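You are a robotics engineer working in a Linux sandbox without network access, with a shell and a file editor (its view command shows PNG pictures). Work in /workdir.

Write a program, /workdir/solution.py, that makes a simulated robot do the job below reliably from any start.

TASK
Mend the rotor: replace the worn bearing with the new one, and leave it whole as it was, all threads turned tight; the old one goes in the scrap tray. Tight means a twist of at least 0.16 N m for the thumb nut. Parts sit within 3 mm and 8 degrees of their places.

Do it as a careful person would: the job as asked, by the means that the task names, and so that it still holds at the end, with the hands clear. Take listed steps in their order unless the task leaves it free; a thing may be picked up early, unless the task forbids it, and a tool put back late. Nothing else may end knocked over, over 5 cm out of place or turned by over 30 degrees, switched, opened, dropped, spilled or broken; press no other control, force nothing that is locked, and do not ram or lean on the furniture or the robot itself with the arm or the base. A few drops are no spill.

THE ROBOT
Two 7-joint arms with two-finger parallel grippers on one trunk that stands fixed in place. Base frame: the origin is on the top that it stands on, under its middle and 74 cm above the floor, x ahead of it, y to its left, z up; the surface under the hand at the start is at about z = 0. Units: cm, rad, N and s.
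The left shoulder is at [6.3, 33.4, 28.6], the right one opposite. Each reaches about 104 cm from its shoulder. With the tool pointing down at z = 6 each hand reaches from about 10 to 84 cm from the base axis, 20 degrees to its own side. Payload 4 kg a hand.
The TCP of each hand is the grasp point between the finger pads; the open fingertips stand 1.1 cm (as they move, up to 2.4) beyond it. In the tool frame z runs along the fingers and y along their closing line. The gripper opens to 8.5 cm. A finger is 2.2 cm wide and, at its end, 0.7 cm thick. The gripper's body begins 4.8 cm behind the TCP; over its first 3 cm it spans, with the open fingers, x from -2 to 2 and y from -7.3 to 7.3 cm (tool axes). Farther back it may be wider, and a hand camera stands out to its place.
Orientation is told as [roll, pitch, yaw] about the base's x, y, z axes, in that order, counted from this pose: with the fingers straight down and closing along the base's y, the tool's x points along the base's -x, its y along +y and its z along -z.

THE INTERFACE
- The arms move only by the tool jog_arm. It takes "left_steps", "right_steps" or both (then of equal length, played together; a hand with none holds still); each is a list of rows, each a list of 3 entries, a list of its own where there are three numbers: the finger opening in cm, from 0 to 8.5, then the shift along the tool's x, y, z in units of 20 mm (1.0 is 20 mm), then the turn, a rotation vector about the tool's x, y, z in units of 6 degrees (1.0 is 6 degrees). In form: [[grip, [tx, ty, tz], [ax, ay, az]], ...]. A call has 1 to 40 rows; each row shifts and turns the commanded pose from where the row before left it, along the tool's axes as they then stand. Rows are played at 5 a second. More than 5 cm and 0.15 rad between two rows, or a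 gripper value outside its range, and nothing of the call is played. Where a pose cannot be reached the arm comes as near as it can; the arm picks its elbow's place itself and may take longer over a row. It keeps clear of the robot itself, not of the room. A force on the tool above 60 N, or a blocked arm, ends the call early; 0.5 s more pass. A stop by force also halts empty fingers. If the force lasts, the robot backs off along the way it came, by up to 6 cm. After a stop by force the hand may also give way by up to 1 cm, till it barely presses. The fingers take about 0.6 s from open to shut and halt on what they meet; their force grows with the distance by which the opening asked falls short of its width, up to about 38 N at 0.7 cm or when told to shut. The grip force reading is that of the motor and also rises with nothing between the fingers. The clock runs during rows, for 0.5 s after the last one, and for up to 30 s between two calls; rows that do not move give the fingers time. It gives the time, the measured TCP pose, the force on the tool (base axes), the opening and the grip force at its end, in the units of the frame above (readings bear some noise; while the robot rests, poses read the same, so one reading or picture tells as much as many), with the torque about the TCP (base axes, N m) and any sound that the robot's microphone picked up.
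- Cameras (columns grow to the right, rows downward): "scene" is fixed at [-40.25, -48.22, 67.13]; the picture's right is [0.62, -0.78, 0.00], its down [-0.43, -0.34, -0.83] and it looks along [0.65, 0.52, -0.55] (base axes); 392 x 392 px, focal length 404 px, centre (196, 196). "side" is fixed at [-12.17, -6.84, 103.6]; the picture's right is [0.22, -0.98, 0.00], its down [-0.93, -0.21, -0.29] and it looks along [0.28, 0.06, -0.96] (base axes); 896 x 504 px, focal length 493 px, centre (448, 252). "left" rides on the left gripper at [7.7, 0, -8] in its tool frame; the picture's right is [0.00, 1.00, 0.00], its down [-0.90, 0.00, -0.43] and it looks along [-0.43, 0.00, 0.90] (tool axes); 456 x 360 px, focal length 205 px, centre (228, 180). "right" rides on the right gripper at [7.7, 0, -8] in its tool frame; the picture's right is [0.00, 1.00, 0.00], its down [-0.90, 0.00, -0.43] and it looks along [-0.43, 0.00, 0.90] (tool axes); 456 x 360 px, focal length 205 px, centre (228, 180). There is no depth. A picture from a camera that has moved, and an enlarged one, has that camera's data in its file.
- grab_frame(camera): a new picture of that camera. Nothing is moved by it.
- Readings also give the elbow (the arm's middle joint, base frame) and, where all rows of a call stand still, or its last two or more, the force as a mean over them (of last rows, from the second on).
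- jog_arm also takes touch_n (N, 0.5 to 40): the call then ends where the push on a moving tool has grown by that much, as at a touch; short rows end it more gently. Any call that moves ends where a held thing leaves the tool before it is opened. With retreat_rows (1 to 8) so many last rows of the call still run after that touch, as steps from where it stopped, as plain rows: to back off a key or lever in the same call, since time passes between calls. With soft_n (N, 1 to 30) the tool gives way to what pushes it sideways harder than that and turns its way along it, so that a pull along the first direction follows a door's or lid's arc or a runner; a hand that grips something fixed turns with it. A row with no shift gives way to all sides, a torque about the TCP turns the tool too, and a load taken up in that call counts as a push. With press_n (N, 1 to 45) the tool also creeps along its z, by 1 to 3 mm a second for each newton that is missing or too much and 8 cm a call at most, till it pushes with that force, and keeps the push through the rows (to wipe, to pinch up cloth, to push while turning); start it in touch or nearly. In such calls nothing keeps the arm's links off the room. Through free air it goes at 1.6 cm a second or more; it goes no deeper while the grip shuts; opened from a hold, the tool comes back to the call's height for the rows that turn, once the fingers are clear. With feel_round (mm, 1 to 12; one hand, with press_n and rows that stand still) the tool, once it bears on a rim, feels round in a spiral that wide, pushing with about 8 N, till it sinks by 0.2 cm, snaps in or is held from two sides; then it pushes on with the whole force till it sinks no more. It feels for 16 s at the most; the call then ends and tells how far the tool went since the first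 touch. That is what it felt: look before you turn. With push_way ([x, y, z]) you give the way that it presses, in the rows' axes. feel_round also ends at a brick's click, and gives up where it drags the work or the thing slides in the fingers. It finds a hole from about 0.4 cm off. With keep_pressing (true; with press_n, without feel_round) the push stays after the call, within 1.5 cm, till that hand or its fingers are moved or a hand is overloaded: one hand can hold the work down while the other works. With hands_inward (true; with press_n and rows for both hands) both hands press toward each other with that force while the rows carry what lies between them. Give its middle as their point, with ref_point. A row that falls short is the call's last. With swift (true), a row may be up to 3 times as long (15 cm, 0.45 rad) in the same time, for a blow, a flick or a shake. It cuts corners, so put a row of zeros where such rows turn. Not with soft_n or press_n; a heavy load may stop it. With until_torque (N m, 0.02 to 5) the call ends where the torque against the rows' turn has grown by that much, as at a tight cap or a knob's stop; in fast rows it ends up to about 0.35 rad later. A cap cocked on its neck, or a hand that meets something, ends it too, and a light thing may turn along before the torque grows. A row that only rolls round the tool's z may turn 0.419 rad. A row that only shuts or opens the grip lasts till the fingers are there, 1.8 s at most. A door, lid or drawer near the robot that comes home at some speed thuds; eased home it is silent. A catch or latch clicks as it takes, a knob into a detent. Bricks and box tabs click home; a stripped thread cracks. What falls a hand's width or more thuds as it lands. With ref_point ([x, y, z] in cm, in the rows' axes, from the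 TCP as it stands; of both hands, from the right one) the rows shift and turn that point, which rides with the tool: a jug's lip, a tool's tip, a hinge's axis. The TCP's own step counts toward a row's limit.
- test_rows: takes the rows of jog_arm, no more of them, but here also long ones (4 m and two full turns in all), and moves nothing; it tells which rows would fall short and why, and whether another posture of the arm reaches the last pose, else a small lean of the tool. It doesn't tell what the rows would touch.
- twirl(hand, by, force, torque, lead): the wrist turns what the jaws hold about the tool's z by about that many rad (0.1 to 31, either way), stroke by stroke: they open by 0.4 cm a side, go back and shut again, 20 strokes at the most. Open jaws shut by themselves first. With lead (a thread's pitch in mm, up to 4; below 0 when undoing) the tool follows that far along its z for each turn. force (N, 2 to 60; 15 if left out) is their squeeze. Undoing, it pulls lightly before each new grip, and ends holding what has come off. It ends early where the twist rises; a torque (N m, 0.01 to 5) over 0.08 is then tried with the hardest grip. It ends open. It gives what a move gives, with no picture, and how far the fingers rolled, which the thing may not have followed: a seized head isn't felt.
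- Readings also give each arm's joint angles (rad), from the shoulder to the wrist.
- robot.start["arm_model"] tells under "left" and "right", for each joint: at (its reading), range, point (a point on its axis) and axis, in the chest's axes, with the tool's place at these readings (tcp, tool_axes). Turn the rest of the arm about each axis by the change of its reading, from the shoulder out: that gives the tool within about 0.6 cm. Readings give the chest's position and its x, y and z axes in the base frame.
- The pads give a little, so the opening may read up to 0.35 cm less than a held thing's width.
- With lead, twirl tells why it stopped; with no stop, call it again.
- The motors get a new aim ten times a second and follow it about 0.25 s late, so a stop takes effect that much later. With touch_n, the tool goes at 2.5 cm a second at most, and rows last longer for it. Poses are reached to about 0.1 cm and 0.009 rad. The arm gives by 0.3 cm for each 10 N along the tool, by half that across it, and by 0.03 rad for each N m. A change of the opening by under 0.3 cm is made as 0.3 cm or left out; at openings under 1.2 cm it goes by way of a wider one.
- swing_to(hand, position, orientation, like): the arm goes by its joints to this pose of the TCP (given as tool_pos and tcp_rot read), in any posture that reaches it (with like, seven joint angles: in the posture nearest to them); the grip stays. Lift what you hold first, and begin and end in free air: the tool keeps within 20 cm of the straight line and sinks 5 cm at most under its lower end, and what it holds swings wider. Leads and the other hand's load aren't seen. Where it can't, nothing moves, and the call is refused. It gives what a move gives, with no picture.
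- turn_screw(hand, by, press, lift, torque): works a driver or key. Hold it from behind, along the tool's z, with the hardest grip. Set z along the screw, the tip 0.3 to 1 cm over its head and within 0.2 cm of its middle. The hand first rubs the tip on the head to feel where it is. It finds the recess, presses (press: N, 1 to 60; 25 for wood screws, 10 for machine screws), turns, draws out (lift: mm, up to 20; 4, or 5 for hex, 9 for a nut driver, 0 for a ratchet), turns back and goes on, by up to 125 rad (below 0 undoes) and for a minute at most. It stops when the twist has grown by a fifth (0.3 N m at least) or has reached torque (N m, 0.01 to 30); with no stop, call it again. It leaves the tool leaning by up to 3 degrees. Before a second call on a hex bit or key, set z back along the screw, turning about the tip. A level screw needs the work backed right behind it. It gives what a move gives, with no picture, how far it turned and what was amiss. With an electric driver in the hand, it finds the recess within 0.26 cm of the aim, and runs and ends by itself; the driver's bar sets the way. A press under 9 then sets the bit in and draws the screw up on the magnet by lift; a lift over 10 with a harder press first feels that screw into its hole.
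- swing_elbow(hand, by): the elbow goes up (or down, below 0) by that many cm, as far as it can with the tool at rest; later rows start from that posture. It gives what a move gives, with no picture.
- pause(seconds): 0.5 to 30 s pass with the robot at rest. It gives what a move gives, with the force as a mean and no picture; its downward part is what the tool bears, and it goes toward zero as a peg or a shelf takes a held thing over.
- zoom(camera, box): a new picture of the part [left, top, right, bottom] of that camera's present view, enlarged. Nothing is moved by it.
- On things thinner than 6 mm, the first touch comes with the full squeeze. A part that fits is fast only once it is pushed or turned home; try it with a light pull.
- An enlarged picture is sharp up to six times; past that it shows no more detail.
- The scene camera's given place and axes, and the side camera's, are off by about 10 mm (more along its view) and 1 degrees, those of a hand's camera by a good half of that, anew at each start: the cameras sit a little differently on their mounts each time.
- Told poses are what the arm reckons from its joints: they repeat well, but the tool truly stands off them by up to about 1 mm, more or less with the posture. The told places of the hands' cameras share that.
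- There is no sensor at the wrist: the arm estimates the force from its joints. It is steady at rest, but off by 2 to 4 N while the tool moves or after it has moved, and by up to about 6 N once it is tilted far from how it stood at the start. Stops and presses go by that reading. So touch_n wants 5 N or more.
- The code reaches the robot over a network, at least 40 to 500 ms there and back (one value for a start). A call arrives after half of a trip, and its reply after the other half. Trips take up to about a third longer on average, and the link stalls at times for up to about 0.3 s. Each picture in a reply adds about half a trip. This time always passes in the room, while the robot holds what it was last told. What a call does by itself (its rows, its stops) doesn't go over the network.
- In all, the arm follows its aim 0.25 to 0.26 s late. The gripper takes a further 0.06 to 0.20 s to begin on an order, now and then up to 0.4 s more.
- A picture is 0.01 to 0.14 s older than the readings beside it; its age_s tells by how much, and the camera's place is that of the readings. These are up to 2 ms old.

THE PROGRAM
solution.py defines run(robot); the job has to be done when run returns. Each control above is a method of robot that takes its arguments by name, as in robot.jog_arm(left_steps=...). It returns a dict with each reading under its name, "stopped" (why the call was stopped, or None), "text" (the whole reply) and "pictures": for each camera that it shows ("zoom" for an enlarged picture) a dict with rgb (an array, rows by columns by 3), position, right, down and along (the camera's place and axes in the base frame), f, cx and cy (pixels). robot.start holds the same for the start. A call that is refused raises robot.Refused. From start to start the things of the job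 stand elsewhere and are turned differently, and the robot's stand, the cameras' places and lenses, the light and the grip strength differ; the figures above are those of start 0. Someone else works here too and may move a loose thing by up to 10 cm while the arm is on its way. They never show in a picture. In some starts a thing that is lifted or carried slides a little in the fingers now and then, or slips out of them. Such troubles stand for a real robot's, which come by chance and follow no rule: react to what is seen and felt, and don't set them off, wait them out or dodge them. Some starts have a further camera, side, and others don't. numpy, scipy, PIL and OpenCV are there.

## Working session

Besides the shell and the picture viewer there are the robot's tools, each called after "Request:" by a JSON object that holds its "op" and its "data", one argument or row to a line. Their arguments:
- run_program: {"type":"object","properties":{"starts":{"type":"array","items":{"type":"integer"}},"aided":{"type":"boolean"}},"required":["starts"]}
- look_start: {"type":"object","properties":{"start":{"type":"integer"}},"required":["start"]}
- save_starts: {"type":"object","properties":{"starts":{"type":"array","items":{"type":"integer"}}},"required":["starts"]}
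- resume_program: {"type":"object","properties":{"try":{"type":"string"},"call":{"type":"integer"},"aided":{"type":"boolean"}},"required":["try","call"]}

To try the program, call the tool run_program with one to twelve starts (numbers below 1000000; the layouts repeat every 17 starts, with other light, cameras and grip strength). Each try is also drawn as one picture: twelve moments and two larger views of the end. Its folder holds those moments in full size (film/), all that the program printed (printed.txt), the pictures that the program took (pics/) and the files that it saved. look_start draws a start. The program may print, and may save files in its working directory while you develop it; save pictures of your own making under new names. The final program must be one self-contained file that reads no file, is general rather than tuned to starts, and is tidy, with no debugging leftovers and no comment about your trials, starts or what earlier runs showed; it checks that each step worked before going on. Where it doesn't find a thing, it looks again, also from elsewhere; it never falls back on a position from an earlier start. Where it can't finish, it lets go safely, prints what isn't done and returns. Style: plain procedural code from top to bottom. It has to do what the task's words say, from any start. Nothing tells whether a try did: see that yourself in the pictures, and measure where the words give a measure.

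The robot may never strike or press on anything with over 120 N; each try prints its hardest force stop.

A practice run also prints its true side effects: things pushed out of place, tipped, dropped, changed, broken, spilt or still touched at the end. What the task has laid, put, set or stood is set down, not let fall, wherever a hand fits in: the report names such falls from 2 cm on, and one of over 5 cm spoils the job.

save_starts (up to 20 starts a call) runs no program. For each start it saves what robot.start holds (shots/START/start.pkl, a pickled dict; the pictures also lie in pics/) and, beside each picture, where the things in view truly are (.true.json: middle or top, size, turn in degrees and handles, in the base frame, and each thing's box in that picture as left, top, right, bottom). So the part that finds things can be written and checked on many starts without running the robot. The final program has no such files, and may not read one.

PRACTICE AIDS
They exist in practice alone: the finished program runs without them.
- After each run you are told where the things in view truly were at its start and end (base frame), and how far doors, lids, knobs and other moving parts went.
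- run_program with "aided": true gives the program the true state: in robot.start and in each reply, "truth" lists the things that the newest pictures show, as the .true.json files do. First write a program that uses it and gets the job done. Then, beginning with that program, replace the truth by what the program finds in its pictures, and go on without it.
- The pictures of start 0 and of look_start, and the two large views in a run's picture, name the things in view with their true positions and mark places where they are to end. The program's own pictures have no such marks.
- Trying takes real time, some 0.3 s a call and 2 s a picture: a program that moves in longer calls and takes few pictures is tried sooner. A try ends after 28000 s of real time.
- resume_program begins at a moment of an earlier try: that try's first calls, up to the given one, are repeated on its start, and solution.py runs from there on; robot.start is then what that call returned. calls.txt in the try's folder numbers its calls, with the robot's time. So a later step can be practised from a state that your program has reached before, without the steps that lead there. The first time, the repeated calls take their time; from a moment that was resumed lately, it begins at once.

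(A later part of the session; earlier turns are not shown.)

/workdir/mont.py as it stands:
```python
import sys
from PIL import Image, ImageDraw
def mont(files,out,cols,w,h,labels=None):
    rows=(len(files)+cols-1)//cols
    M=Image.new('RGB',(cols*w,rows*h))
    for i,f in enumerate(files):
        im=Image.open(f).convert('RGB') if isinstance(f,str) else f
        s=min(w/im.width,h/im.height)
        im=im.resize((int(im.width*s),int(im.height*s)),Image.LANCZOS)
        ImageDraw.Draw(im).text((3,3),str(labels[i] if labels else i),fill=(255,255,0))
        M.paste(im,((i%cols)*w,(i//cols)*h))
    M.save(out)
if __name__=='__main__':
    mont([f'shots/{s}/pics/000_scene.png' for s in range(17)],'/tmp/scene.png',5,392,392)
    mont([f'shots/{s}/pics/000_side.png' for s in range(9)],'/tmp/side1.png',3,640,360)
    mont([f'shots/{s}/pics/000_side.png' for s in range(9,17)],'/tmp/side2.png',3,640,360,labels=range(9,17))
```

```bash
cd /workdir; cat src/b_see.py; cat dev/tail.py; cat dev/mk.sh; cat build.sh
```

```text
# ---------------------------------------------------------------- pictures

def make_view(job, picture, camera):
    """A picture in neutral colours, with its camera's pose as it is told."""
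    rgb = picture["rgb"].astype(np.float32)
    if camera not in job.white:
        lit = rgb[(rgb.min(-1) > 25) & (rgb.max(-1) < 245)]
        job.white[camera] = np.median(lit.mean(1, keepdims=True) / lit, 0).astype(np.float32)
    return SimpleNamespace(rgb=rgb * job.white[camera], camera=camera, origin=np.array(picture["position"], float),
                           axes=np.column_stack([picture["right"], picture["down"], picture["along"]]),
                           f=picture["f"], centre=np.array([picture["cx"], picture["cy"]], float))


def camera_pose(job, view):
    """The camera's pose, set right by what is known of how it sits on its mount."""
    fault = job.mount_fault.get(view.camera, np.zeros(6))
    return view.origin + view.axes @ fault[:3], view.axes @ Rotation.from_rotvec(fault[3:]).as_matrix()


def project(job, view, points):
    origin, axes = camera_pose(job, view)
    local = (points - origin) @ axes
    return view.centre + view.f * local[..., :2] / np.maximum(local[..., 2:], 1e-3)


def back_project(job, view, pixels, height):
    origin, axes = camera_pose(job, view)
    rays = (pixels - view.centre) / view.f @ axes[:, :2].T + axes[:, 2]
    return origin + rays * (height - origin[2]) / np.minimum(rays[..., 2:], -1e-3)


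def sample(job, view, image, points):
    """The image's values at a two-dimensional array of points; zero out of view."""
    pixels = np.clip(project(job, view, points) - 0.5, -9, 9999).astype(np.float32)
    return cv2.remap(image, pixels[..., 0], pixels[..., 1], cv2.INTER_LINEAR)


def level_grid(middle, half, step):
    ticks = np.arange(-round(half / step), round(half / step) + 1) * step
    x, y = np.meshgrid(ticks, ticks)
    return middle + np.stack([x, y, 0 * x], -1)


def grab(job, camera=None):
    camera = camera or job.hand
    return make_view(job, job.robot.grab_frame(camera=camera)["pictures"][camera], camera)


def close_up(job, point, half):
    """An enlarged picture of the hand's camera that spans so many cm to each side of the point."""
    lens = job.lenses[job.hand]
    local = (job.axes.T @ (point - job.pos) - lens.origin) @ lens.axes
    middle = lens.centre + lens.f * local[:2] / local[2]
    span = lens.f * (half + 0.8) * np.linalg.norm(local) / local[2] ** 2
    box = np.r_[np.maximum(middle - span, 0), np.minimum(middle + span, 2 * lens.centre)]
    if min(box[2:] - box[:2]) < 20:
        return grab(job)
    return make_view(job, job.robot.zoom(camera=job.hand, box=[int(v) for v in box])["pictures"]["zoom"], job.hand)


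def coloured(rgb, colour):
    hue, saturation, value = np.moveaxis(cv2.cvtColor(rgb / 255, cv2.COLOR_RGB2HSV), -1, 0)
    low, high = HUES[colour]
    pale = 0.5 if colour in ("red", "blue") else 0.25
    return ((hue - low) % 360 < high - low) & (saturation > pale) & (value * saturation > 0.06)


def colour_spots(job, view, name):
    """(doubt, place) of the patches that have the thing's colour and size and aren't printed on paper."""
    part = PARTS.get(name, SimpleNamespace(colour="red", radius=5.5, height=TRAY_RIM))
    top = part.top if name == NUT else part.height
    depth = 1.0 if name == NUT else part.height
    mask = coloured(view.rgb, part.colour)
    grey = view.rgb.mean(-1)
    patches, _ = ndimage.label(ndimage.binary_dilation(mask, iterations=2))
    spots = []
    for index in np.nonzero(np.bincount(patches[mask], minlength=1) >= 12)[0]:
        patch = mask & (patches == index)
        middle = np.argwhere(patch).mean(0)[::-1] + 0.5
        place = at_height(back_project(job, view, middle, top - depth / 2), top)
        if np.hypot(*place[:2]) > 75:
            continue
        rim = place + part.radius * heading(np.arange(0, 360, 20))
        outline = project(job, view, np.vstack([rim, rim - depth * UP])).astype(np.float32)
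        size = patch.sum() / (0.9 * cv2.contourArea(cv2.convexHull(outline)))
        away = ndimage.distance_transform_edt(~patch) / np.ptp(outline[:, 0])
        around = grey[(away > 0.2) & (away < (0.4 if name == TRAY else 1.2))]
        paper = np.mean(around > 1.25 * view.rgb[patch].max(1).mean())
        if 0.25 < size < 1.6 and paper < 0.7:
            spots.append((abs(np.log(size)) + 1.5 * paper, place))
    return sorted(spots, key=lambda spot: spot[0])


def slopes(image):
    """Gradients of the three colours' logarithms, as complex numbers."""
    logs = np.log(image + 15)
    return sum(unit * ndimage.gaussian_filter(logs, (1.2, 1.2, 0), order=order)
               for unit, order in ((1, (0, 1, 0)), (1j, (1, 0, 0))))


def fit_rims(slope, rims, middle, scale):
    """Refine the middle and the scale of circles with these radii (pixels) to the steepest slopes near them."""
    rays = heading(np.arange(0, 360, 5))[:, :2]
    for window in (5, 3):
        shifts, terms, misses = np.linspace(-window, window, 31), [], []
        for rim in rims:
            probes = (middle + rays[:, None] * (scale * rim + shifts)[:, None]).astype(np.float32)
            across = sum(cv2.remap(np.float32(values), probes[..., 0], probes[..., 1], cv2.INTER_LINEAR)
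                         * rays[:, axis, None, None] for axis, values in enumerate((slope.real, slope.imag)))
            strength = np.linalg.norm(across, axis=-1)
            peak = strength.argmax(1)
            seen = (peak > 0) & (peak < 30) & (strength.max(1) > 0.012)
            terms.append(np.column_stack([rays, np.full(len(rays), rim)])[seen])
            misses.append(shifts[peak][seen])
        terms, misses = np.vstack(terms), np.concatenate(misses)
        change = optimize.least_squares(lambda x: terms @ x - misses, np.zeros(3), loss="cauchy", f_scale=0.7).x
        middle, scale = middle + change[:2], scale + change[2]
    return middle, scale


def find_face(job, view, name, guess, search):
    """The middle of the part's top face, from its two round edges, within so many cm of the guess; or None.

    It is taken to be as high as the guess, unless a close look shows it clearly larger or smaller than that.
    """
    part, close = PARTS[name], search < 2
    scales = np.arange(0.92, 1.19, 0.02) if close else [1.0]
    step = max(0.025, 0.5 * np.linalg.norm(guess - view.origin) / view.f)
    size = int(scales[-1] * part.rims[0] / step) + 6
    grid = level_grid(guess, search + size * step, step)
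    image = sample(job, view, view.rgb, grid)
    slope = slopes(image)
    edges = (slope ** 2).sum(-1)
    edges /= abs(edges) + 0.015 ** 2
    spokes = level_grid(np.zeros(3), size * step, step) @ [1, 1j, 0] + 1e-9
    face = (abs(spokes) > part.rims[1]) & (abs(spokes) < part.rims[0])
    tint = coloured(image, part.colour) if part.colour else ~sum(coloured(image, c) for c in HUES).astype(bool)
    tinted = signal.fftconvolve(tint, face / face.sum(), "valid") > 0.6
    scores = []
    for scale in scales:
        rings = [np.exp(-0.5 * ((abs(spokes) - scale * rim) / (1.6 * step)) ** 2) for rim in part.rims]
        fits = [signal.fftconvolve(edges, ring / ring.sum() * spokes.conj() / spokes, "valid").real for ring in rings]
        scores.append(np.sqrt(np.maximum(fits, 0).prod(0)) * tinted - abs(scale - 1) / 2)
    if np.max(scores) < (0.28 if close else 0.4):
        return None
    index, row, column = np.unravel_index(np.argmax(scores), np.shape(scores))
    middle, scale = fit_rims(slope, part.rims / step, np.array([column, row]) + size, scales[index])
    face, origin = grid[0, 0] + step * np.append(middle, 0), camera_pose(job, view)[0]
    return origin + (face - origin) / scale if close and abs(scale - 1) > 0.05 else face


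def arm_yaw(job, views, name, face, guess=0, span=90):
    """The yaw at which a spray arm with its hub there stands out best from what is beside it."""
    part = PARTS[name]
    yaws = guess + np.arange(-span - 4, span + 4.1, 0.5)
    stations = np.linspace(4, part.reach - 1.2, 18)
    girth = part.girth - (0.025 * (stations - 4) if name == WASH else 0 * stations)
    stations, girth = np.r_[stations, -stations], np.r_[girth, girth]
    axis = face - UP * part.height / 2 + heading(yaws)[:, None] * stations[:, None]
    across = heading(yaws + 90)[:, None]
    score = np.zeros(len(yaws))
    for view in views:
        logs = np.log(view.rgb.mean(-1) + 15)
        for side in (-1, 1):
            inner, outer = (sample(job, view, logs, axis + side * across * (girth + shift)[:, None])
                            for shift in (-0.4, 0.45))
            score += np.where((inner > 0) & (outer > 0), np.clip(inner - outer, -0.3, 0.3), 0).sum(1)
        if name == RINSE:
            brass = cv2.GaussianBlur(np.float32(coloured(view.rgb, "brown")), (0, 0), 1)
            nozzles = face + heading(yaws)[:, None] * np.array([-11.5, -6.5, 6.5, 11.5])[:, None]
            score += 4 * sample(job, view, brass, nozzles).sum(1)
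    return yaws[8:-8][ndimage.gaussian_filter1d(score, 2)[8:-8].argmax()]


def tray_outline(job, view, guess):
    """The tray's place and yaw, if most of its rim shows near the guess."""
    grid = level_grid(at_height(guess, TRAY_RIM), 22, 0.2)
    red = coloured(sample(job, view, view.rgb, grid), "red")
    spokes, best = level_grid(np.zeros(3), 9, 0.2), (0.6, None)
    for yaw in range(0, 180, 3):
        beyond = (abs(spokes @ heading(yaw + np.array([0, 90])).T) - TRAY_HALF).max(-1)
        rim, around = (beyond > -1) & (beyond < 0), (beyond > 0) & (beyond < 1)
        fit = signal.fftconvolve(red, rim / rim.sum() - around / around.sum(), "same")
        if fit.max() > best[0]:
            best = fit.max(), SimpleNamespace(face=grid.reshape(-1, 3)[fit.argmax()], yaw=yaw)
    return best[1]


def table_votes(job, view):
    """For each cell of the map: 1 if this view shows bare table there, -1 if something else, 0 if it is hidden."""
    grid = level_grid(job.spindle, MAP_HALF, MAP_STEP)
    origin, axes = camera_pose(job, view)
    fingers = hand_spheres(view.opening)
    spheres = [np.column_stack([view.pos + fingers[:, :3] @ view.tool.T, fingers[:, 3] + 0.5])[fingers[:, 2] > -8]]
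    rods = [(MAST_FOOT, MAST_HEAD, 2.4), (*MAST_BAR, 3.0)] + [(base, base + 50 * UP, 5) for base in job.bases.values()]
    spheres += [np.column_stack([np.linspace(first, last, 50), np.full(50, radius)]) for first, last, radius in rods]
    hidden = np.zeros(view.rgb.shape[:2], np.uint8)
    for *middle, radius in np.vstack(spheres):
        depth = (middle - origin) @ axes[:, 2]
        if depth > 0.5 * np.linalg.norm(middle - origin):
            spot = project(job, view, np.array(middle))
            cv2.circle(hidden, (int(spot[0]), int(spot[1])), int(1.2 * view.f * radius / depth), 1, -1)
    shown = sample(job, view, 1 - np.float32(hidden), grid) > 0.99
    shown &= np.linalg.norm(grid - origin, axis=-1) < 2 * origin[2]
    image = sample(job, view, cv2.GaussianBlur(view.rgb, (0, 0), 1), grid) + 5
    near = shown & (np.linalg.norm(grid - at_height(origin, 0), axis=-1) < 30)
    tone = np.log(image / np.percentile(image[near], 40, axis=0))
    return shown * np.where((tone.mean(-1) < 0.55) & (np.ptp(tone, axis=-1) < 0.25), 1, -1)


def room_around(cells):
    """Each cell's distance to the nearest of these."""
    return ndimage.distance_transform_edt(~cells) * MAP_STEP if cells.any() else np.full(cells.shape, 99.0)


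def update_map(job):
    """From all views so far: how far each cell is from anything but bare table, and from big unknown things."""
    grid = level_grid(job.spindle, MAP_HALF, MAP_STEP)
    votes = sum(table_votes(job, view) for view in job.overviews)
    strange = (votes < 0) & (np.linalg.norm(grid - job.spindle, axis=-1) > 19)
    if TRAY in job.places:
        strange &= np.linalg.norm(grid - at_height(job.places[TRAY].face, 0), axis=-1) > 8
    cores = room_around(~strange) > 1.2
    patches, _ = ndimage.label(room_around(cores) < 5.5)
    big = np.zeros(cores.shape, np.uint8)
    for index in np.nonzero(np.bincount(patches[cores], minlength=1) * MAP_STEP ** 2 > 25)[0]:
        cv2.fillConvexPoly(big, cv2.convexHull(np.argwhere((cores & (patches == index)).T).astype(np.int32)), 1)
    job.big_room = room_around(big > 0) - 1.5
    job.bare_room = np.minimum(room_around(votes <= 0), job.big_room)


def map_value(job, cells, points):
    index = (points[..., :2] - job.spindle[:2] + MAP_HALF) / MAP_STEP
    index = np.clip(np.round(index).astype(int), 0, len(cells) - 1)
    return cells[index[..., 1], index[..., 0]]




# ======== DEV ONLY ========
import time as _t, pickle as _pk, traceback as _tb
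np.set_printoptions(precision=2, suppress=True, linewidth=200)
_S = SimpleNamespace(depth=0, truth={}, t0=_t.time(), n=0, job=None, clock=0)
_F = open('log.txt', 'w')
def _log(*a): print(f'{_S.clock:6.1f} #{_S.n:<4d}' + '  ' * _S.depth, *a, flush=True, file=_F)
def _short(v):
    if isinstance(v, SimpleNamespace):
        if hasattr(v, 'rgb'): return f'<view {v.camera}>'
        if hasattr(v, 'skew'): return f'<hold {v.name} t{v.tilt} a{v.along} s{v.skew}>'
        if hasattr(v, 'face'): return f'<place {v.face} {v.yaw:.1f}>'
    if isinstance(v, np.ndarray) and v.size > 6: return f'<{v.shape}>'
    if isinstance(v, list) and v and isinstance(v[0], tuple): return f'[{len(v)}]'
    if isinstance(v, list): return '[' + ','.join(_short(x) for x in v[:3]) + ']'
    if isinstance(v, tuple): return '(' + ','.join(_short(x) for x in v[:3]) + ')'
    if isinstance(v, float): return f'{v:.2f}'
    if callable(v): return v.__name__
    return str(v)
def _true(name):
    t = _S.truth.get(name)
    return '' if not t else f"TRUE {t.get('centre', t.get('top'))} yaw {t['yaw']} tilt {t.get('tilt')}"
def _wrap(name, enter=False, extra=None):
    f = globals()[name]
    def g(job, *a, **k):
        _S.job = job
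        txt = name + '(' + ', '.join(_short(x) for x in a) + ''.join(f', {x}={_short(y)}' for x, y in k.items()) + ')'
        if enter: _log(txt)
        _S.depth += 1
        try: r = f(job, *a, **k)
        finally: _S.depth -= 1
        if not enter or extra or r is not None: _log(('  end ' + name if enter else txt), '->', _short(r), extra(job, r, *a) if extra else '')
        return r
    g.__name__ = name; globals()[name] = g
def _state(job, *a):
    return f"p={reading(job,'tool_pos')} F={reading(job,'contact_force')} M={reading(job,'moment')} w={reading(job,'width')} g={reading(job,'grasp_force')} " + (_true(job.held.name) if job.held else '')
def _fit(j, s):
    nut = at_height(j.spindle, SPINDLE_TOP)
    return f'S={j.spindle[:2]} ' + ' '.join(str(np.round(100 * (back_project(j, v, p, SPINDLE_TOP) - nut)[:2]).astype(int)) for v, p in s) if len(s) > 7 else ''
def _dump(job, *a):
    d = {k: v for k, v in vars(job).items() if k not in ('robot', 'reply')}
    d['reply'] = {k: v for k, v in job.reply.items() if k != 'pictures'}; d['truth'] = _S.truth
    _pk.dump(d, open('job.pkl', 'wb')); return ''
for _n in 'carry take pick locate find_again undo_nut start_nut tighten_nut check_rotor stand_aside scrap lay_aside mount'.split(): _wrap(_n, True)
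_wrap('survey', True, lambda j, r: f"S={j.spindle} {_true(NUT)} fault={j.mount_fault[j.hand]*[1,1,1,100,100,100]} rinse {j.seats[RINSE].yaw} {_true(RINSE)} wash {j.seats[WASH].yaw} {_true(WASH)}" + _dump(j))
_wrap('update_map', False, _dump); _wrap('slide_on', True); _wrap('centre_over_spindle', False, _state); _wrap('plan', True, _dump)
_wrap('hand_cost'); _wrap('change_hands', True); _wrap('choose_hold'); _wrap('fit_camera', False, lambda j, r, s: _fit(j, s)); _wrap('feel_table'); _wrap('nut_is_free', False, _state)
_wrap('choose_strokes', False, lambda j, r: f'{_short(j.holds[NUT])} {np.array(j.stroke)}')
_wrap('choose_spot', False, lambda j, r, n: _short(j.spots[n]))
_wrap('find_face', False, lambda j, r, v, n, *a: _true(n)); _wrap('arm_yaw', False, lambda j, r, v, n, *a: _true(n))
_wrap('tray_outline', False, lambda j, r, *a: _true(TRAY))
_wrap('lower', False, _state); _wrap('grip', False, _state); _wrap('turn_hand', False, lambda j, r, *a: (_state(j) if j.held else '') + (f" q={reading(j,'joint angles')}" if j.holds[NUT].tilt else ''))
_wrap('let_go', False, lambda j, r: f"Mz={reading(j,'moment')[2]} " + ' '.join(f'{n}: {_true(n)}' for n, p in list(j.places.items())[-1:]))
_wrap('approach', False, lambda j, r, *a: f"q={reading(j,'joint angles')}")
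class _Robot:
    def __init__(s, robot): s._r = robot; s.start = robot.start; s.Refused = robot.Refused; s._note(robot.start)
    def _note(s, r):
        _S.clock = r.get('clock', _S.clock)
        for t in r.get('truth', []) or []: _S.truth[t['name']] = t
    def __getattr__(s, name):
        def call(**k):
            try: r = getattr(s._r, name)(**k)
            except s.Refused as e: _log('   REFUSED', name, str(e)[:200]); raise
            _S.n += 1; s._note(r)
            ex = [l[:170] for l in r['text'].split('\n') if l and not l.startswith(('left_', 'right_', 'chest', 'clock', 'right joints', 'left joints', 'truth'))]
            if name == 'test_rows':
                if 'every row is in reach' not in r['text']: _log('   test:', r['text'][r['text'].find('('):][:110].replace('\n', ' '))
            elif name == 'swing_to':
                j = _S.job; h = j.hand
                _log('   elbow', j.reply[h + '_elbow'], '->', r[h + '_elbow'], 'dp', np.subtract(r[h + '_tool_pos'], j.pos), 'dt', round(r['clock'] - j.reply['clock'], 1), np.array(j.reply[h + '_joint angles']), np.array(r[h + '_joint angles']), ex[:1])
            elif name in ('jog_arm', 'swing_to'):
                ex = [l for l in ex if 'as much as was asked' not in l and not l.startswith(('hardest press', 'stops so far'))]
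                if ex: _log('   !!', name, ex)
            return r
        return call
_run = run
def run(robot):
    try: _run(_Robot(robot))
    except Exception: print(_tb.format_exc())
    _log('END real', round(_t.time() - _S.t0), 'cpu', round(_t.process_time()))
    for n in list(PARTS) + [TRAY]: _log(n, _true(n))
#!/bin/bash
# mk.sh RUN...   (PATCH=file to inject)
cd /workdir; one(){ r=$1; mkdir -p runs/mock_${r#*_}; o=$(python3 dev/mock.py $r $PATCH 2>&1 | cut -c1-260); echo "== $r
$o
$(grep "choose_spot\|feel_t\|choose_str" runs/mock_${r#*_}/log.txt | cut -c14-190 | sed 's/(\([a-z ]*\).*) ->/(\1)/; s/choose_//; s/None//; s/<place//; s/spot//' | tr -s ' '| tr '\n' ';')
$(grep "choose_hold" runs/mock_${r#*_}/log.txt | sed 's/.*-> <hold//' | awk '!s[$0]++' | grep -v "t0 a0" | tr -d '\n') $(grep END runs/mock_${r#*_}/log.txt)"; }
export -f one; printf '%s\n' "$@" | xargs -P2 -I{} bash -c 'one {}'
#!/bin/bash
cd /workdir; cat src/a_head.py src/b_see.py src/c_plan.py src/d_job.py > main.py
if [ "$1" = final ]; then cp main.py solution.py; else cat main.py dev/tail.py "$@" > solution.py; fi
python3 -m pyflakes main.py 2>/dev/null; python3 -c "import ast;ast.parse(open('solution.py').read())"; wc -l main.py
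```

```bash
cd /workdir; ls dev; cat dev/mock.py 2>/dev/null | head -250; ls runs | tail -60
```

```text
__pycache__
ds008.py
ed.py
ik.py
ld.py
lg.sh
lib0.py
mk.sh
mkds.py
mock.py
ov.py
probe008.py
show.py
showmap.py
src_013
src_014
src_015
stop_plan.py
t1.py
t2.py
t3.py
tail.py
"""Runs the program against a fake robot (kinematics only) with the pictures of an earlier run."""
import sys, pickle, glob, os; sys.path.insert(0,'/workdir'); os.makedirs('/workdir/runs/mock_'+sys.argv[1].split('_')[1],exist_ok=True); os.chdir('/workdir/runs/mock_'+sys.argv[1].split('_')[1])
import numpy as np
from types import SimpleNamespace
from scipy.spatial.transform import Rotation
import solution as m
run=sys.argv[1]; n=int(run.split('start')[1]); n=n if os.path.exists(f'/workdir/shots/{n}') else n%17
old=SimpleNamespace(**pickle.load(open(glob.glob(f'/workdir/runs/{run}')[0]+'/job.pkl','rb')))
st=pickle.load(open(f'/workdir/shots/{n}/start.pkl','rb'))
stat=SimpleNamespace(out=(-99,0),swings=0,flip=0,limit=0,stray=0,swdev=0,rej=0,n=0)
FREE=[True]
class R:
    class Refused(Exception): pass
    def __init__(s):
        s.start=st; s.r={k:v for k,v in st.items()}; s.r['stopped']=None; s.r['text']=''; s.r['clock']=0; s.turn=0; s.w=8.5
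    def pose(s,h): return np.array(s.r[h+'_tool_pos'],float), Rotation.from_euler('xyz',s.r[h+'_tcp_rot']).as_matrix()@m.attitude(180)
    def put(s,h,p,A,q):
        j=m._S.job; s.r=dict(s.r); s.r[h+'_tool_pos']=p.tolist(); s.r[h+'_tcp_rot']=Rotation.from_matrix(A@m.attitude(180).T).as_euler('xyz').tolist()
        s.r[h+'_joint angles']=list(q); s.r[h+'_elbow']=m.arm_at(j,q)[0][3].round(1).tolist()
    def play(s,h,rows,real):
        p,A=s.pose(h); j=m.supposing(m._S.job,hand=h); q=np.array(s.r[h+'_joint angles']); rg=np.array(st['arm_model'][h]['range']); bad=False
        for g,t,a in rows:
            k=int(max(np.linalg.norm(t)*2/4,np.linalg.norm(a)*6/10))+1; p0,A0=p,A
            for f in np.arange(1,k+1)/k:
                p=p0+A0@np.array(t)*2*f; A=A0@Rotation.from_rotvec(np.radians(np.array(a)*6*f)).as_matrix()
                q=m.solve_joints(j,q,p,A,FREE[0]); bad|=bool(((q<rg[:,0]-0.05)|(q>rg[:,1]+0.05)).any()); q=np.clip(q,rg[:,0]-.3,rg[:,1]+.3)
                if real and j.bare_room is not None:
                    P=m.arm_at(j,q)[0]; o=m.beyond(j.indoors+j.table,P[[3,5]])[0].max()+5
                    if o>stat.out[0]: stat.out=(round(o,1),round(s.r['clock']),P[[3,5],:2].round().tolist())
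                    stat.stray=max(stat.stray,round(m.elbow_stray(j,q))); stat.flip+=q[5]<0; stat.n+=1
        return p,A,q,bad
    def jog_arm(s,left_steps=None,right_steps=None,**k):
        h='left' if left_steps else 'right'; s.r=dict(s.r,stopped=None)
        rows=left_steps or right_steps; assert len(rows)<=40
        for g,t,a in rows:
            assert np.linalg.norm(t)*2<=5 and 0<=g<=8.5
            assert np.radians(np.linalg.norm(a)*6)<=(0.15 if np.hypot(*a[:2])>1e-3 else 0.419),a
        p,A,q,bad=s.play(h,rows,True); stat.limit+=bad
        if bad: m._log('LIMIT',q)
        if k.get('touch_n')==5 and (p-old.spindle)@m.heading({3:225,12:135,6:0,9:0,16:0}.get(n%17,180))<17.8: p[2]+=0.6; s.r['stopped']='touch'
        s.put(h,p,A,q); s.r[h+'_width']=g if g else s.w; s.r['clock']+=0.5+0.2*len(rows)
        s.r[h+'_moment']=[0,0,0.3 if g==0 else 0]; s.r[h+'_grasp_force']=30
        return s.r
    def test_rows(s,left_steps=None,right_steps=None):
        bad=s.play('left' if left_steps else 'right',left_steps or right_steps,False)[3]; stat.rej+=bad
        return {'text':'(joint at its end)' if bad else 'every row is in reach'}
    def swing_to(s,hand,position,orientation,like):
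        j=m._S.job; p,A=np.array(position),Rotation.from_euler('xyz',orientation).as_matrix()@m.attitude(180); q=np.array(like); q0=np.array(s.r[hand+'_joint angles']); rg=np.array(st['arm_model'][hand]['range'])
        for _ in range(3): q=m.solve_joints(j,q,p,A)
        if ((q<rg[:,0])|(q>rg[:,1])).any(): m._log('SWING OUT OF RANGE',q0,q); raise s.Refused('range')
        if j.bare_room is not None: stat.swdev=max(stat.swdev,round(np.linalg.norm(m.arm_at(j,(q+q0)/2)[0][7]-p),1))
        stat.swings+=1; s.put(hand,p,A,q); s.r['clock']+=2; return s.r
    def grab_frame(s,camera): return {'pictures':st['pictures'],'text':''}
    def zoom(s,camera,box): return {'pictures':{'zoom':st['pictures'][camera]},'text':''}
rob=R()
_g=m.grip
def grip(job,hold): rob.w=hold.width; return _g(job,hold)
m.grip=grip
m.find_face=lambda job,view,name,guess,search: guess
m.arm_yaw=lambda job,views,name,face,guess=None,span=0: old.seats[name].yaw if guess is None else guess
m.tray_outline=lambda job,view,guess: old.places[m.TRAY]
def sight(job,s,search): s.append(0); job.spindle=old.spindle
m.sight_nut=sight
_u=m.update_map
def um(job):
    t=m.supposing(job,overviews=old.overviews,mount_fault=old.mount_fault); _u(t); job.big_room,job.bare_room=t.big_room,t.bare_room; job.mount_fault=old.mount_fault; m._dump(t)
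m.update_map=um
_b=m.best_spots
m.best_spots=lambda job,views,name: [m.at_height(old.truth[name].get('centre',old.truth[name].get('top')),1.2)] if name!=m.NUT else [old.spindle]
cnt=[0]
def free(job): cnt[0]+=1; return cnt[0]==10
m.nut_is_free=free
_th=m.turn_hand
def th(job,*a,**k):
    keep=dict(vars(stat)); y=_th(job,*a,**k)
    if n%17==3:
        vars(stat).update(keep); q=np.array([2.0,0.6,0.7,1.95,-2.6,0.3,2.2] if y>-100 else [1.1,0.95,-0.2,1.1,-0.5,1.35,2.05])
        for _ in range(3): q=m.solve_joints(job,q,job.pos,job.axes)
        rob.put(job.hand,job.pos,job.axes,q); job.reply=rob.r
    return y
m.turn_hand=th
_cs=m.choose_strokes
def cs(job):
    _cs(job)
    if n%17==3: job.stroke=[-175.6,-55.6]
m.choose_strokes=cs
_hc=m.hand_cost
m.hand_cost=lambda job,hand: _hc(job,hand)-1000*(hand==old.hand)
_pl=m.plan
def pl(job):
    _pl(job); os.system('cp job.pkl plan.pkl')
m.plan=pl
if len(sys.argv)>2: exec(open(sys.argv[2]).read())
m.run(rob)
m._dump(m._S.job)
print(str(vars(stat)).replace('np.float64','').replace('np.int64',''))
008_start0
009_start0
009_start13
010_start12
010_start3
012_start0
012_start12
012_start16
012_start3
012_start6
012_start9
013_start0
013_start12
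013_start13
013_start16
013_start3
013_start6
014_start0
014_start1
014_start12
014_start13
014_start16
014_start2
014_start3
014_start4
014_start5
014_start6
014_start7
014_start9
015_start10
015_start11
015_start12
015_start13
015_start14
015_start15
015_start16
015_start2
015_start20
015_start3
015_start4
015_start8
mock
mock_start0
mock_start1
mock_start10
mock_start11
mock_start12
mock_start13
mock_start14
mock_start15
mock_start16
mock_start2
mock_start20
mock_start3
mock_start4
mock_start5
mock_start6
mock_start7
mock_start8
mock_start9
```

```bash
cd /workdir; export OMP_NUM_THREADS=1; ./build.sh; dev/mk.sh 014_start9 015_start3; grep -v "test:" runs/mock_start9/log.txt | cut -c1-200 | sed -n '/choose_strokes/,$p' | head -120
```

```text
1416 main.py
== 014_start9
With the left hand there is no room to lay down the spacer.
Traceback (most recent call last):
  File "/workdir/solution.py", line 1495, in run
    try: _run(_Robot(robot))
         ~~~~^^^^^^^^^^^^^^^
  File "/workdir/solution.py", line 1410, in run
    action(job, *details)
    ~~~~~~^^^^^^^^^^^^^^^
  File "/workdir/solution.py", line 1377, in get_ready
    survey(job)
    ~~~~~~^^^^^
  File "/workdir/solution.py", line 1449, in g
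    if not enter or extra or r is not None: _log(('  end ' + name if enter else txt), '->', _short(r), extra(job, r, *a) if extra else '')
                                                                                                       ~~~~~^^^^^^^^^^^^
  File "/workdir/solution.py", line 1462, in <lambda>
    _wrap('survey', True, lambda j, r: f"S={j.spindle} {_true(NUT)} fault={j.mount_fault[j.hand]*[1,1,1,100,100,100]} rinse {j.seats[RINSE].yaw} {_true(RINSE)} wash {j.seats[WASH].yaw} {_true(WASH)}" + _dump(j))
                                                                           ~~~~~~~~~~~~~^^^^^^^^
KeyError: 'right'

{'out': ((11.3), 150, [[0.0, -43.0], [24.0, -30.0]]), 'swings': 3, 'flip': (0), 'limit': 0, 'stray': 9, 'swdev': (0.4), 'rej': 0, 'n': 549}
 strokes() <hold thumb nut t0 a0 s0> [-184.37 35.63]; feel_table() False ; feel_table() False ; feel_table() True ; (wash arm) [ 25.21 -25.95 2.6 ] 60.0>; feel_table() False ; feel_table() False ; feel_table() False ; feel_table() False ; feel_table() True ; (rinse arm) [27.21 -7.95 2. ] 60.0>; (thumb nut) [ 17.21 -23.95 1.7 ] 0.0>; (slide ring) [ 11.21 -19.95 0.8 ] 0.0>; feel_table() ; feel_table() ;
 wash arm t0 a3.8 s180>  worn bearing t-30 a0 s0>  new bearing t-30 a0 s0>   188.2 #203  END real 13 cpu 9
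== 015_start3
Stopped: there is no room to lay down the wash arm.
Not done: take off the wash arm; put the worn bearing in the scrap tray; fit the new bearing; fit the wash arm; fit the spacer; fit the slide ring; fit the rinse arm; start the thumb nut; tighten the thumb nut; check the rotor.
The wash arm stays in the hand.
{'out': ((6.2), 68, [[18.0, 33.0], [25.0, 18.0]]), 'swings': 19, 'flip': (326), 'limit': 1, 'stray': 18, 'swdev': (3.7), 'rej': 24, 'n': 641}
 strokes() <hold thumb nut t-40 a0 s0> [-185.57 -95.57]; feel_table() ; feel_table() True ; (wash arm) [18.48 15.08 2.6 ] 60.0>; feel_table() ; feel_table() ; feel_table() True ; (rinse arm) [ 42.48 -36.92 2. ] 105.0>; (thumb nut) [ 30.48 -16.92 1.7 ] 0.0>; feel_table() ; (slide ring) [ 24.48 -20.92 0.8 ] 0.0>; feel_table() ; (spacer) [18.48 1.08 2. ] 0.0>; (rinse arm) [ 38.48 -36.92 2. ] 90.0>;
 wash arm t-18 a3.6 s0>  rinse arm t-30 a0 s202>  slide ring t-40 a0 s0>  spacer t-40 a0 s0>  worn bearing t-40 a0 s0>  new bearing t-40 a0 s0>  rinse arm t-40 a0 s202>   327.6 #284  END real 15 cpu 12
  45.7 #59     choose_strokes() -> None <hold thumb nut t0 a0 s0> [-184.37   35.63]
  48.9 #62       approach(<hold wash arm t0 a3.8 s180>, [15.21  0.05  7.3 ], [269.5], [rotor], 99) -> 269.50 q=[ 1.42  0.14  0.18  2.11 -0.03  0.89  0.36]
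  48.9 #63       approach(<hold wash arm t0 a3.8 s180>, [33.21  0.05  2.6 ], [315.], [wash arm]) -> 315.00 q=[ 1.42  0.14  0.18  2.11 -0.03  0.89  0.36]
  52.1 #66         approach(<hold slide ring t0 a0 s0>, [39.88 -1.71  0.8 ], <(24,)>, [thumb nut,rinse arm,slide ring], 2.00) -> 270.00 q=[ 0.94  0.75  0.23  1.71 -0.24  0.71  0.98]
  55.5 #68         lower(2.40) -> -0.60 p=[39.88 -1.71  1.8 ] F=[0. 0. 0.] M=[0.  0.  0.3] w=8.5 g=30.0 
  57.4 #69       feel_table([39.88 -1.71  2.6 ]) -> False 
  60.0 #72       approach(<hold wash arm t0 a3.8 s180>, [15.21  0.05  7.3 ], [269.5], [rotor], 99) -> 269.50 q=[ 1.44  0.14  0.21  2.11 -0.04  0.89  0.37]
  60.0 #73       approach(<hold wash arm t0 a3.8 s180>, [31.21 -1.95  2.6 ], [300.], [wash arm]) -> 300.00 q=[ 1.44  0.14  0.21  2.11 -0.04  0.89  0.37]
  63.0 #76         approach(<hold slide ring t0 a0 s0>, [37.88 -3.71  0.8 ], <(24,)>, [thumb nut,rinse arm,slide ring], 2.00) -> 270.00 q=[ 1.01  0.75  0.24  1.71 -0.26  0.71  0.94]
  66.4 #78         lower(2.40) -> -0.60 p=[37.88 -3.71  1.8 ] F=[0. 0. 0.] M=[0.  0.  0.3] w=8.5 g=30.0 
  68.3 #79       feel_table([37.88 -3.71  2.6 ]) -> False 
  70.7 #82       approach(<hold wash arm t0 a3.8 s180>, [15.21  0.05  7.3 ], [269.5], [rotor], 99) -> 269.50 q=[ 1.48  0.14  0.25  2.11 -0.04  0.89  0.37]
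  70.7 #83       approach(<hold wash arm t0 a3.8 s180>, [ 23.21 -25.95   2.6 ], [240.], [wash arm]) -> 240.00 q=[ 1.48  0.14  0.25  2.11 -0.04  0.89  0.37]
  74.3 #86         approach(<hold slide ring t0 a0 s0>, [ 29.88 -27.71   0.8 ], <(24,)>, [thumb nut,rinse arm,slide ring], 2.00) -> 270.00 q=[ 1.28  1.07  0.23  0.95 -0.22  1.14  0.49]
  77.7 #88         lower(2.40) -> -0.00 p=[ 29.88 -27.71   2.4 ] F=[0. 0. 0.] M=[0.  0.  0.3] w=8.5 g=30.0 
  79.6 #89       feel_table([ 29.88 -27.71   2.6 ]) -> True 
  82.6 #92       approach(<hold wash arm t0 a3.8 s180>, [15.21  0.05  7.3 ], [269.5], [rotor], 99) -> 269.50 q=[ 1.5   0.14  0.27  2.11 -0.05  0.89  0.38]
  82.6 #93       approach(<hold wash arm t0 a3.8 s180>, [ 25.21 -25.95   2.6 ], [240.], [wash arm]) -> 240.00 q=[ 1.5   0.14  0.27  2.11 -0.05  0.89  0.38]
  82.6 #93     choose_spot(wash arm) -> None <place [ 25.21 -25.95   2.6 ] 60.0>
  84.6 #96       approach(<hold rinse arm t0 a0 s0>, [15.21  0.05 12.1 ], [-65.], [rotor], 99) -> -65.00 q=[ 1.56  0.22  0.32  2.01 -0.09  0.92 -0.06]
  84.6 #97       approach(<hold rinse arm t0 a0 s0>, [31.21  2.05  2.  ], [300.], [rinse arm]) -> 300.00 q=[ 1.56  0.22  0.32  2.01 -0.09  0.92 -0.06]
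  87.6 #100        approach(<hold slide ring t0 a0 s0>, [37.14  3.87  0.8 ], <(24,)>, [thumb nut,rinse arm,slide ring], 2.00) -> 300.00 q=[ 0.98  0.67  0.33  1.93 -0.37  0.6   0.64]
  91.0 #102        lower(2.40) -> -0.60 p=[37.14  3.87  1.8 ] F=[0. 0. 0.] M=[0.  0.  0.3] w=8.5 g=30.0 
  92.9 #103      feel_table([37.14  3.87  2.  ]) -> False 
  95.3 #106      approach(<hold rinse arm t0 a0 s0>, [15.21  0.05 12.1 ], [-65.], [rotor], 99) -> -65.00 q=[ 1.58  0.22  0.35  2.01 -0.1   0.92 -0.05]
  95.3 #107      approach(<hold rinse arm t0 a0 s0>, [29.21  4.05  2.  ], [300.], [rinse arm]) -> 300.00 q=[ 1.58  0.22  0.35  2.01 -0.1   0.92 -0.05]
  98.3 #110        approach(<hold slide ring t0 a0 s0>, [35.14  5.87  0.8 ], <(24,)>, [thumb nut,rinse arm,slide ring], 2.00) -> 300.00 q=[ 0.99  0.64  0.35  2.02 -0.4   0.55  0.68]
 101.7 #112        lower(2.40) -> -0.60 p=[35.14  5.87  1.8 ] F=[0. 0. 0.] M=[0.  0.  0.3] w=8.5 g=30.0 
 103.6 #113      feel_table([35.14  5.87  2.  ]) -> False 
 106.0 #116      approach(<hold rinse arm t0 a0 s0>, [15.21  0.05 12.1 ], [-65.], [rotor], 99) -> -65.00 q=[ 1.61  0.22  0.38  2.01 -0.1   0.92 -0.04]
 106.0 #117      approach(<hold rinse arm t0 a0 s0>, [27.21 -3.95  2.  ], [75.], [rinse arm]) -> 75.00 q=[ 1.61  0.22  0.38  2.01 -0.1   0.92 -0.04]
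 109.5 #120             elbow [12.7, 15.7, 66.3] -> [17.2, 19.5, 66.8] dp [0. 0. 0.] dt 2.0 [ 1.23  0.45  0.46  1.7  -0.23  1.05  0.35] [ 0.91  0.43  0.    1.69 -0.    1.02  0.14] []
 110.8 #121        approach(<hold slide ring t0 a0 s0>, [33.14 -2.13  0.8 ], <(24,)>, [thumb nut,rinse arm,slide ring], 2.00) -> 300.00 q=[ 0.91  0.68  0.    1.86 -0.    0.6   0.14]
 114.2 #123        lower(2.40) -> -0.60 p=[33.14 -2.13  1.8 ] F=[0. 0. 0.] M=[0.  0.  0.3] w=8.5 g=30.0 
 116.1 #124      feel_table([33.14 -2.13  2.  ]) -> False 
 118.3 #127      approach(<hold rinse arm t0 a0 s0>, [15.21  0.05 12.1 ], [-65.], [rotor], 99) -> -65.00 q=[ 1.21  0.23 -0.1   2.    0.03  0.92 -0.19]
 118.3 #128      approach(<hold rinse arm t0 a0 s0>, [27.21 -7.95  2.  ], [60.], [rinse arm]) -> 60.00 q=[ 1.21  0.23 -0.1   2.    0.03  0.92 -0.19]
 121.1 #131        approach(<hold slide ring t0 a0 s0>, [33.14 -6.13  0.8 ], <(24,)>, [thumb nut,rinse arm,slide ring], 2.00) -> 300.00 q=[ 0.96  0.73 -0.    1.74  0.    0.67  0.08]
 124.5 #133        lower(2.40) -> -0.60 p=[33.14 -6.13  1.8 ] F=[0. 0. 0.] M=[0.  0.  0.3] w=8.5 g=30.0 
 126.4 #134      feel_table([33.14 -6.13  2.  ]) -> False 
 128.6 #137      approach(<hold rinse arm t0 a0 s0>, [15.21  0.05 12.1 ], [-65.], [rotor], 99) -> -65.00 q=[ 1.22  0.23 -0.09  2.    0.03  0.92 -0.19]
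 128.6 #138      approach(<hold rinse arm t0 a0 s0>, [25.21 -9.95  2.  ], [60.], [rinse arm]) -> 60.00 q=[ 1.22  0.23 -0.09  2.    0.03  0.92 -0.19]
 131.4 #141        approach(<hold slide ring t0 a0 s0>, [31.14 -8.13  0.8 ], <(24,)>, [thumb nut,rinse arm,slide ring], 2.00) -> 300.00 q=[ 1.02  0.74 -0.    1.72  0.    0.68  0.03]
 134.8 #143        lower(2.40) -> -0.00 p=[31.14 -8.13  2.4 ] F=[0. 0. 0.] M=[0.  0.  0.3] w=8.5 g=30.0 
 136.7 #144      feel_table([31.14 -8.13  2.  ]) -> True 
 138.9 #147      approach(<hold rinse arm t0 a0 s0>, [15.21  0.05 12.1 ], [-65.], [rotor], 99) -> -65.00 q=[ 1.23  0.23 -0.08  2.    0.02  0.92 -0.19]
 138.9 #148      approach(<hold rinse arm t0 a0 s0>, [27.21 -7.95  2.  ], [60.], [rinse arm]) -> 60.00 q=[ 1.23  0.23 -0.08  2.    0.02  0.92 -0.19]
 138.9 #148    choose_spot(rinse arm) -> None <place [27.21 -7.95  2.  ] 60.0>
 140.3 #151      approach(<hold thumb nut t0 a0 s0>, [15.21  0.05 13.9 ], <(24,)>, [rotor], 99) -> 300.00 q=[ 1.24  0.22 -0.07  2.    0.02  0.92 -0.27]
 140.3 #152      approach(<hold thumb nut t0 a0 s0>, [ 17.21 -23.95   1.7 ], <(24,)>, [thumb nut]) -> 300.00 q=[ 1.24  0.22 -0.07  2.    0.02  0.92 -0.27]
 140.3 #152    choose_spot(thumb nut) -> None <place [ 17.21 -23.95   1.7 ] 0.0>
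 141.7 #155      approach(<hold slide ring t0 a0 s0>, [15.21  0.05 10.1 ], <(24,)>, [rotor], 99) -> 300.00 q=[ 1.24  0.22 -0.07  2.    0.02  0.92 -0.27]
 141.7 #156      approach(<hold slide ring t0 a0 s0>, [ 11.21 -19.95   0.8 ], <(24,)>, [slide ring]) -> 30.00 q=[ 1.24  0.22 -0.07  2.    0.02  0.92 -0.27]
 141.7 #156    choose_spot(slide ring) -> None <place [ 11.21 -19.95   0.8 ] 0.0>
 143.1 #159      approach(<hold spacer t0 a0 s0>, [15.21  0.05  9.3 ], <(24,)>, [rotor], 99) -> 300.00 q=[ 1.24  0.22 -0.07  2.    0.02  0.92 -0.27]
 143.1 #160      approach(<hold spacer t0 a0 s0>, [ -2.79 -25.95   2.  ], <(24,)>, [spacer]) -> 255.00 q=[ 1.24  0.22 -0.07  2.    0.02  0.92 -0.27]
 143.1 #160      feel_table([ -8.44 -27.48   2.  ]) -> None 
 144.5 #163      approach(<hold spacer t0 a0 s0>, [15.21  0.05  9.3 ], <(24,)>, [rotor], 99) -> 300.00 q=[ 1.24  0.22 -0.07  2.    0.02  0.92 -0.27]
 144.5 #164      approach(<hold spacer t0 a0 s0>, [-2.79 10.05  2.  ], <(24,)>, [spacer]) -> 315.00 q=[ 1.24  0.22 -0.07  2.    0.02  0.92 -0.27]
 144.5 #164      feel_table([-8.53 11.18  2.  ]) -> None 
 144.5 #164  change_hands(right)
 144.5 #164    stand_aside()
 155.0 #167  survey()
 169.5 #180    update_map() -> None 
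 171.7 #183    approach(<hold thumb nut t0 a0 s0>, [15.21  0.05 16.9 ], [194.41 179.41 209.41 164.41 224.41], [rotor], 0) -> 179.41 q=[ 1.23  0.26 -0.08  2.03  0.03  0.86  1.81]
 174.0 #187    approach(<hold thumb nut t0 a0 s0>, [19.21  0.01 14.3 ], 179.41, [rotor], 0) -> 179.41 q=[ 1.15  0.33 -0.04  2.03  0.02  0.78  1.92]
 178.1 #191    approach(<hold thumb nut t0 a0 s0>, [15.21  0.05 16.9 ], [ 74.41  59.41  89.41  44.41 104.41], [rotor], 0) -> 104.41 q=[ 1.42  0.25  0.15  2.03 -0.05  0.86  0.58]
 180.6 #195    approach(<hold thumb nut t0 a0 s0>, [14.21  3.92 14.3 ], 104.41, [rotor], 0) -> 104.41 q=[ 1.45  0.36  0.13  1.97 -0.06  0.81  0.54]
 185.9 #199    approach(<hold thumb nut t0 a0 s0>, [15.21  0.05 16.9 ], [-45.59 -60.59 -30.59 -75.59 -15.59], [rotor], 0) -> -15.59 q=[ 1.74  0.27  0.55  2.05 -0.18  0.87 -1.36]
 188.2 #203    approach(<hold thumb nut t0 a0 s0>, [15.21  0.05 14.3 ], -15.59, [rotor], 0) -> -15.59 q=[ 1.72  0.32  0.54  2.09 -0.23  0.79 -1.32]
 188.2 #203  END real 13 cpu 9
 188.2 #203  thumb nut 
 188.2 #203  rinse arm 
 188.2 #203  slide ring 
 188.2 #203  spacer 
 188.2 #203  wash arm 
 188.2 #203  worn bearing 
 188.2 #203  new bearing 
 188.2 #203  scrap tray 
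```

```bash
cd /workdir; cat dev/showmap.py; python3 dev/showmap.py mock_start9 mock_start3
```

```text
import sys,pickle,glob; sys.path.insert(0,'/workdir')
from main import *
from mont import mont
from PIL import Image
def load(d):
    j=pickle.load(open(glob.glob(f'/workdir/runs/{d}')[0]+'/job.pkl','rb')); return SimpleNamespace(**j)
def draw(job):
    if len(sys.argv)<99: update_map(job)
    grid=level_grid(job.spindle,MAP_HALF,0.2)
    ims=np.array([sample(job,v,v.rgb,grid) for v in job.overviews[:3]]); 
    im=np.nan_to_num(np.nanmedian(np.where(ims.sum(-1,keepdims=True)>0,ims,np.nan),0)).clip(0,255)*1.3
    im=im.clip(0,255).astype(np.uint8).copy()
    bare=map_value(job,job.bare_room,grid)>0; big=map_value(job,job.big_room,grid)<0
    im[bare,1]=np.minimum(im[bare,1].astype(int)+40,255); im[big,0]=np.minimum(im[big,0].astype(int)+80,255)
    px=lambda p:(int((p[0]-job.spindle[0]+MAP_HALF)/0.2),int((p[1]-job.spindle[1]+MAP_HALF)/0.2))
    for a,b,r,f,t in obstacles(job,[]):
        cv2.line(im,px(a),px(b),(0,200,255),1)
        for e in (a,b): cv2.circle(im,px(e),int(r/0.2),(0,200,255),1)
    if len(job.table)>3:
        h=cv2.convexHull(np.array([px(p) for p in job.table])); cv2.polylines(im,[h],True,(255,255,0),1)
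    t=job.truth.get('leaflet')
    if t: cv2.circle(im,px(t['centre']),4,(255,0,255),-1)
    return Image.fromarray(im[::-1])
if __name__=='__main__':
    import warnings; warnings.simplefilter('ignore')
    mont([draw(load(d)) for d in sys.argv[1:]],'/tmp/a.png',3,600,600,labels=sys.argv[1:])
```

View /tmp/a.png

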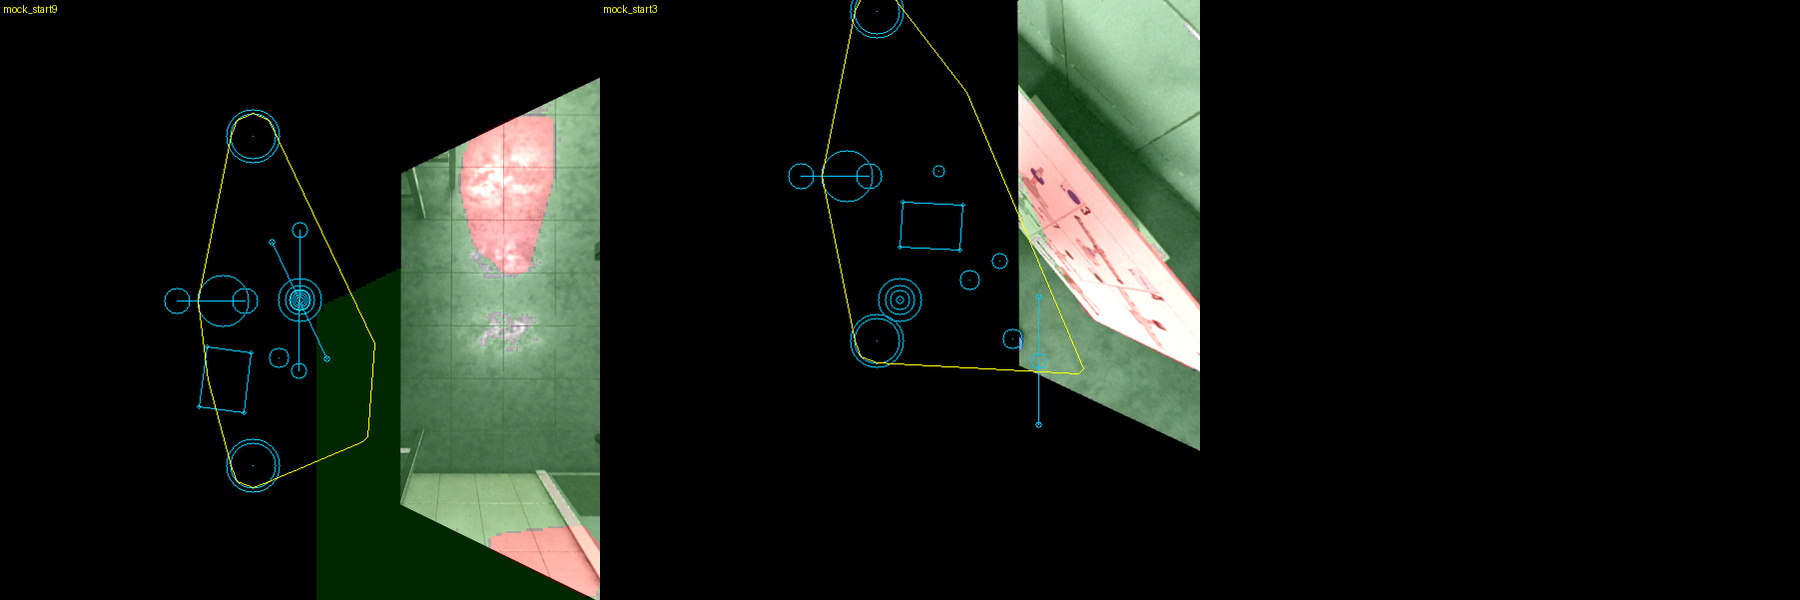

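```bash
cd /workdir; python3 dev/showmap.py 014_start9 015_start3 015_start12
```

```text
(no output)
```

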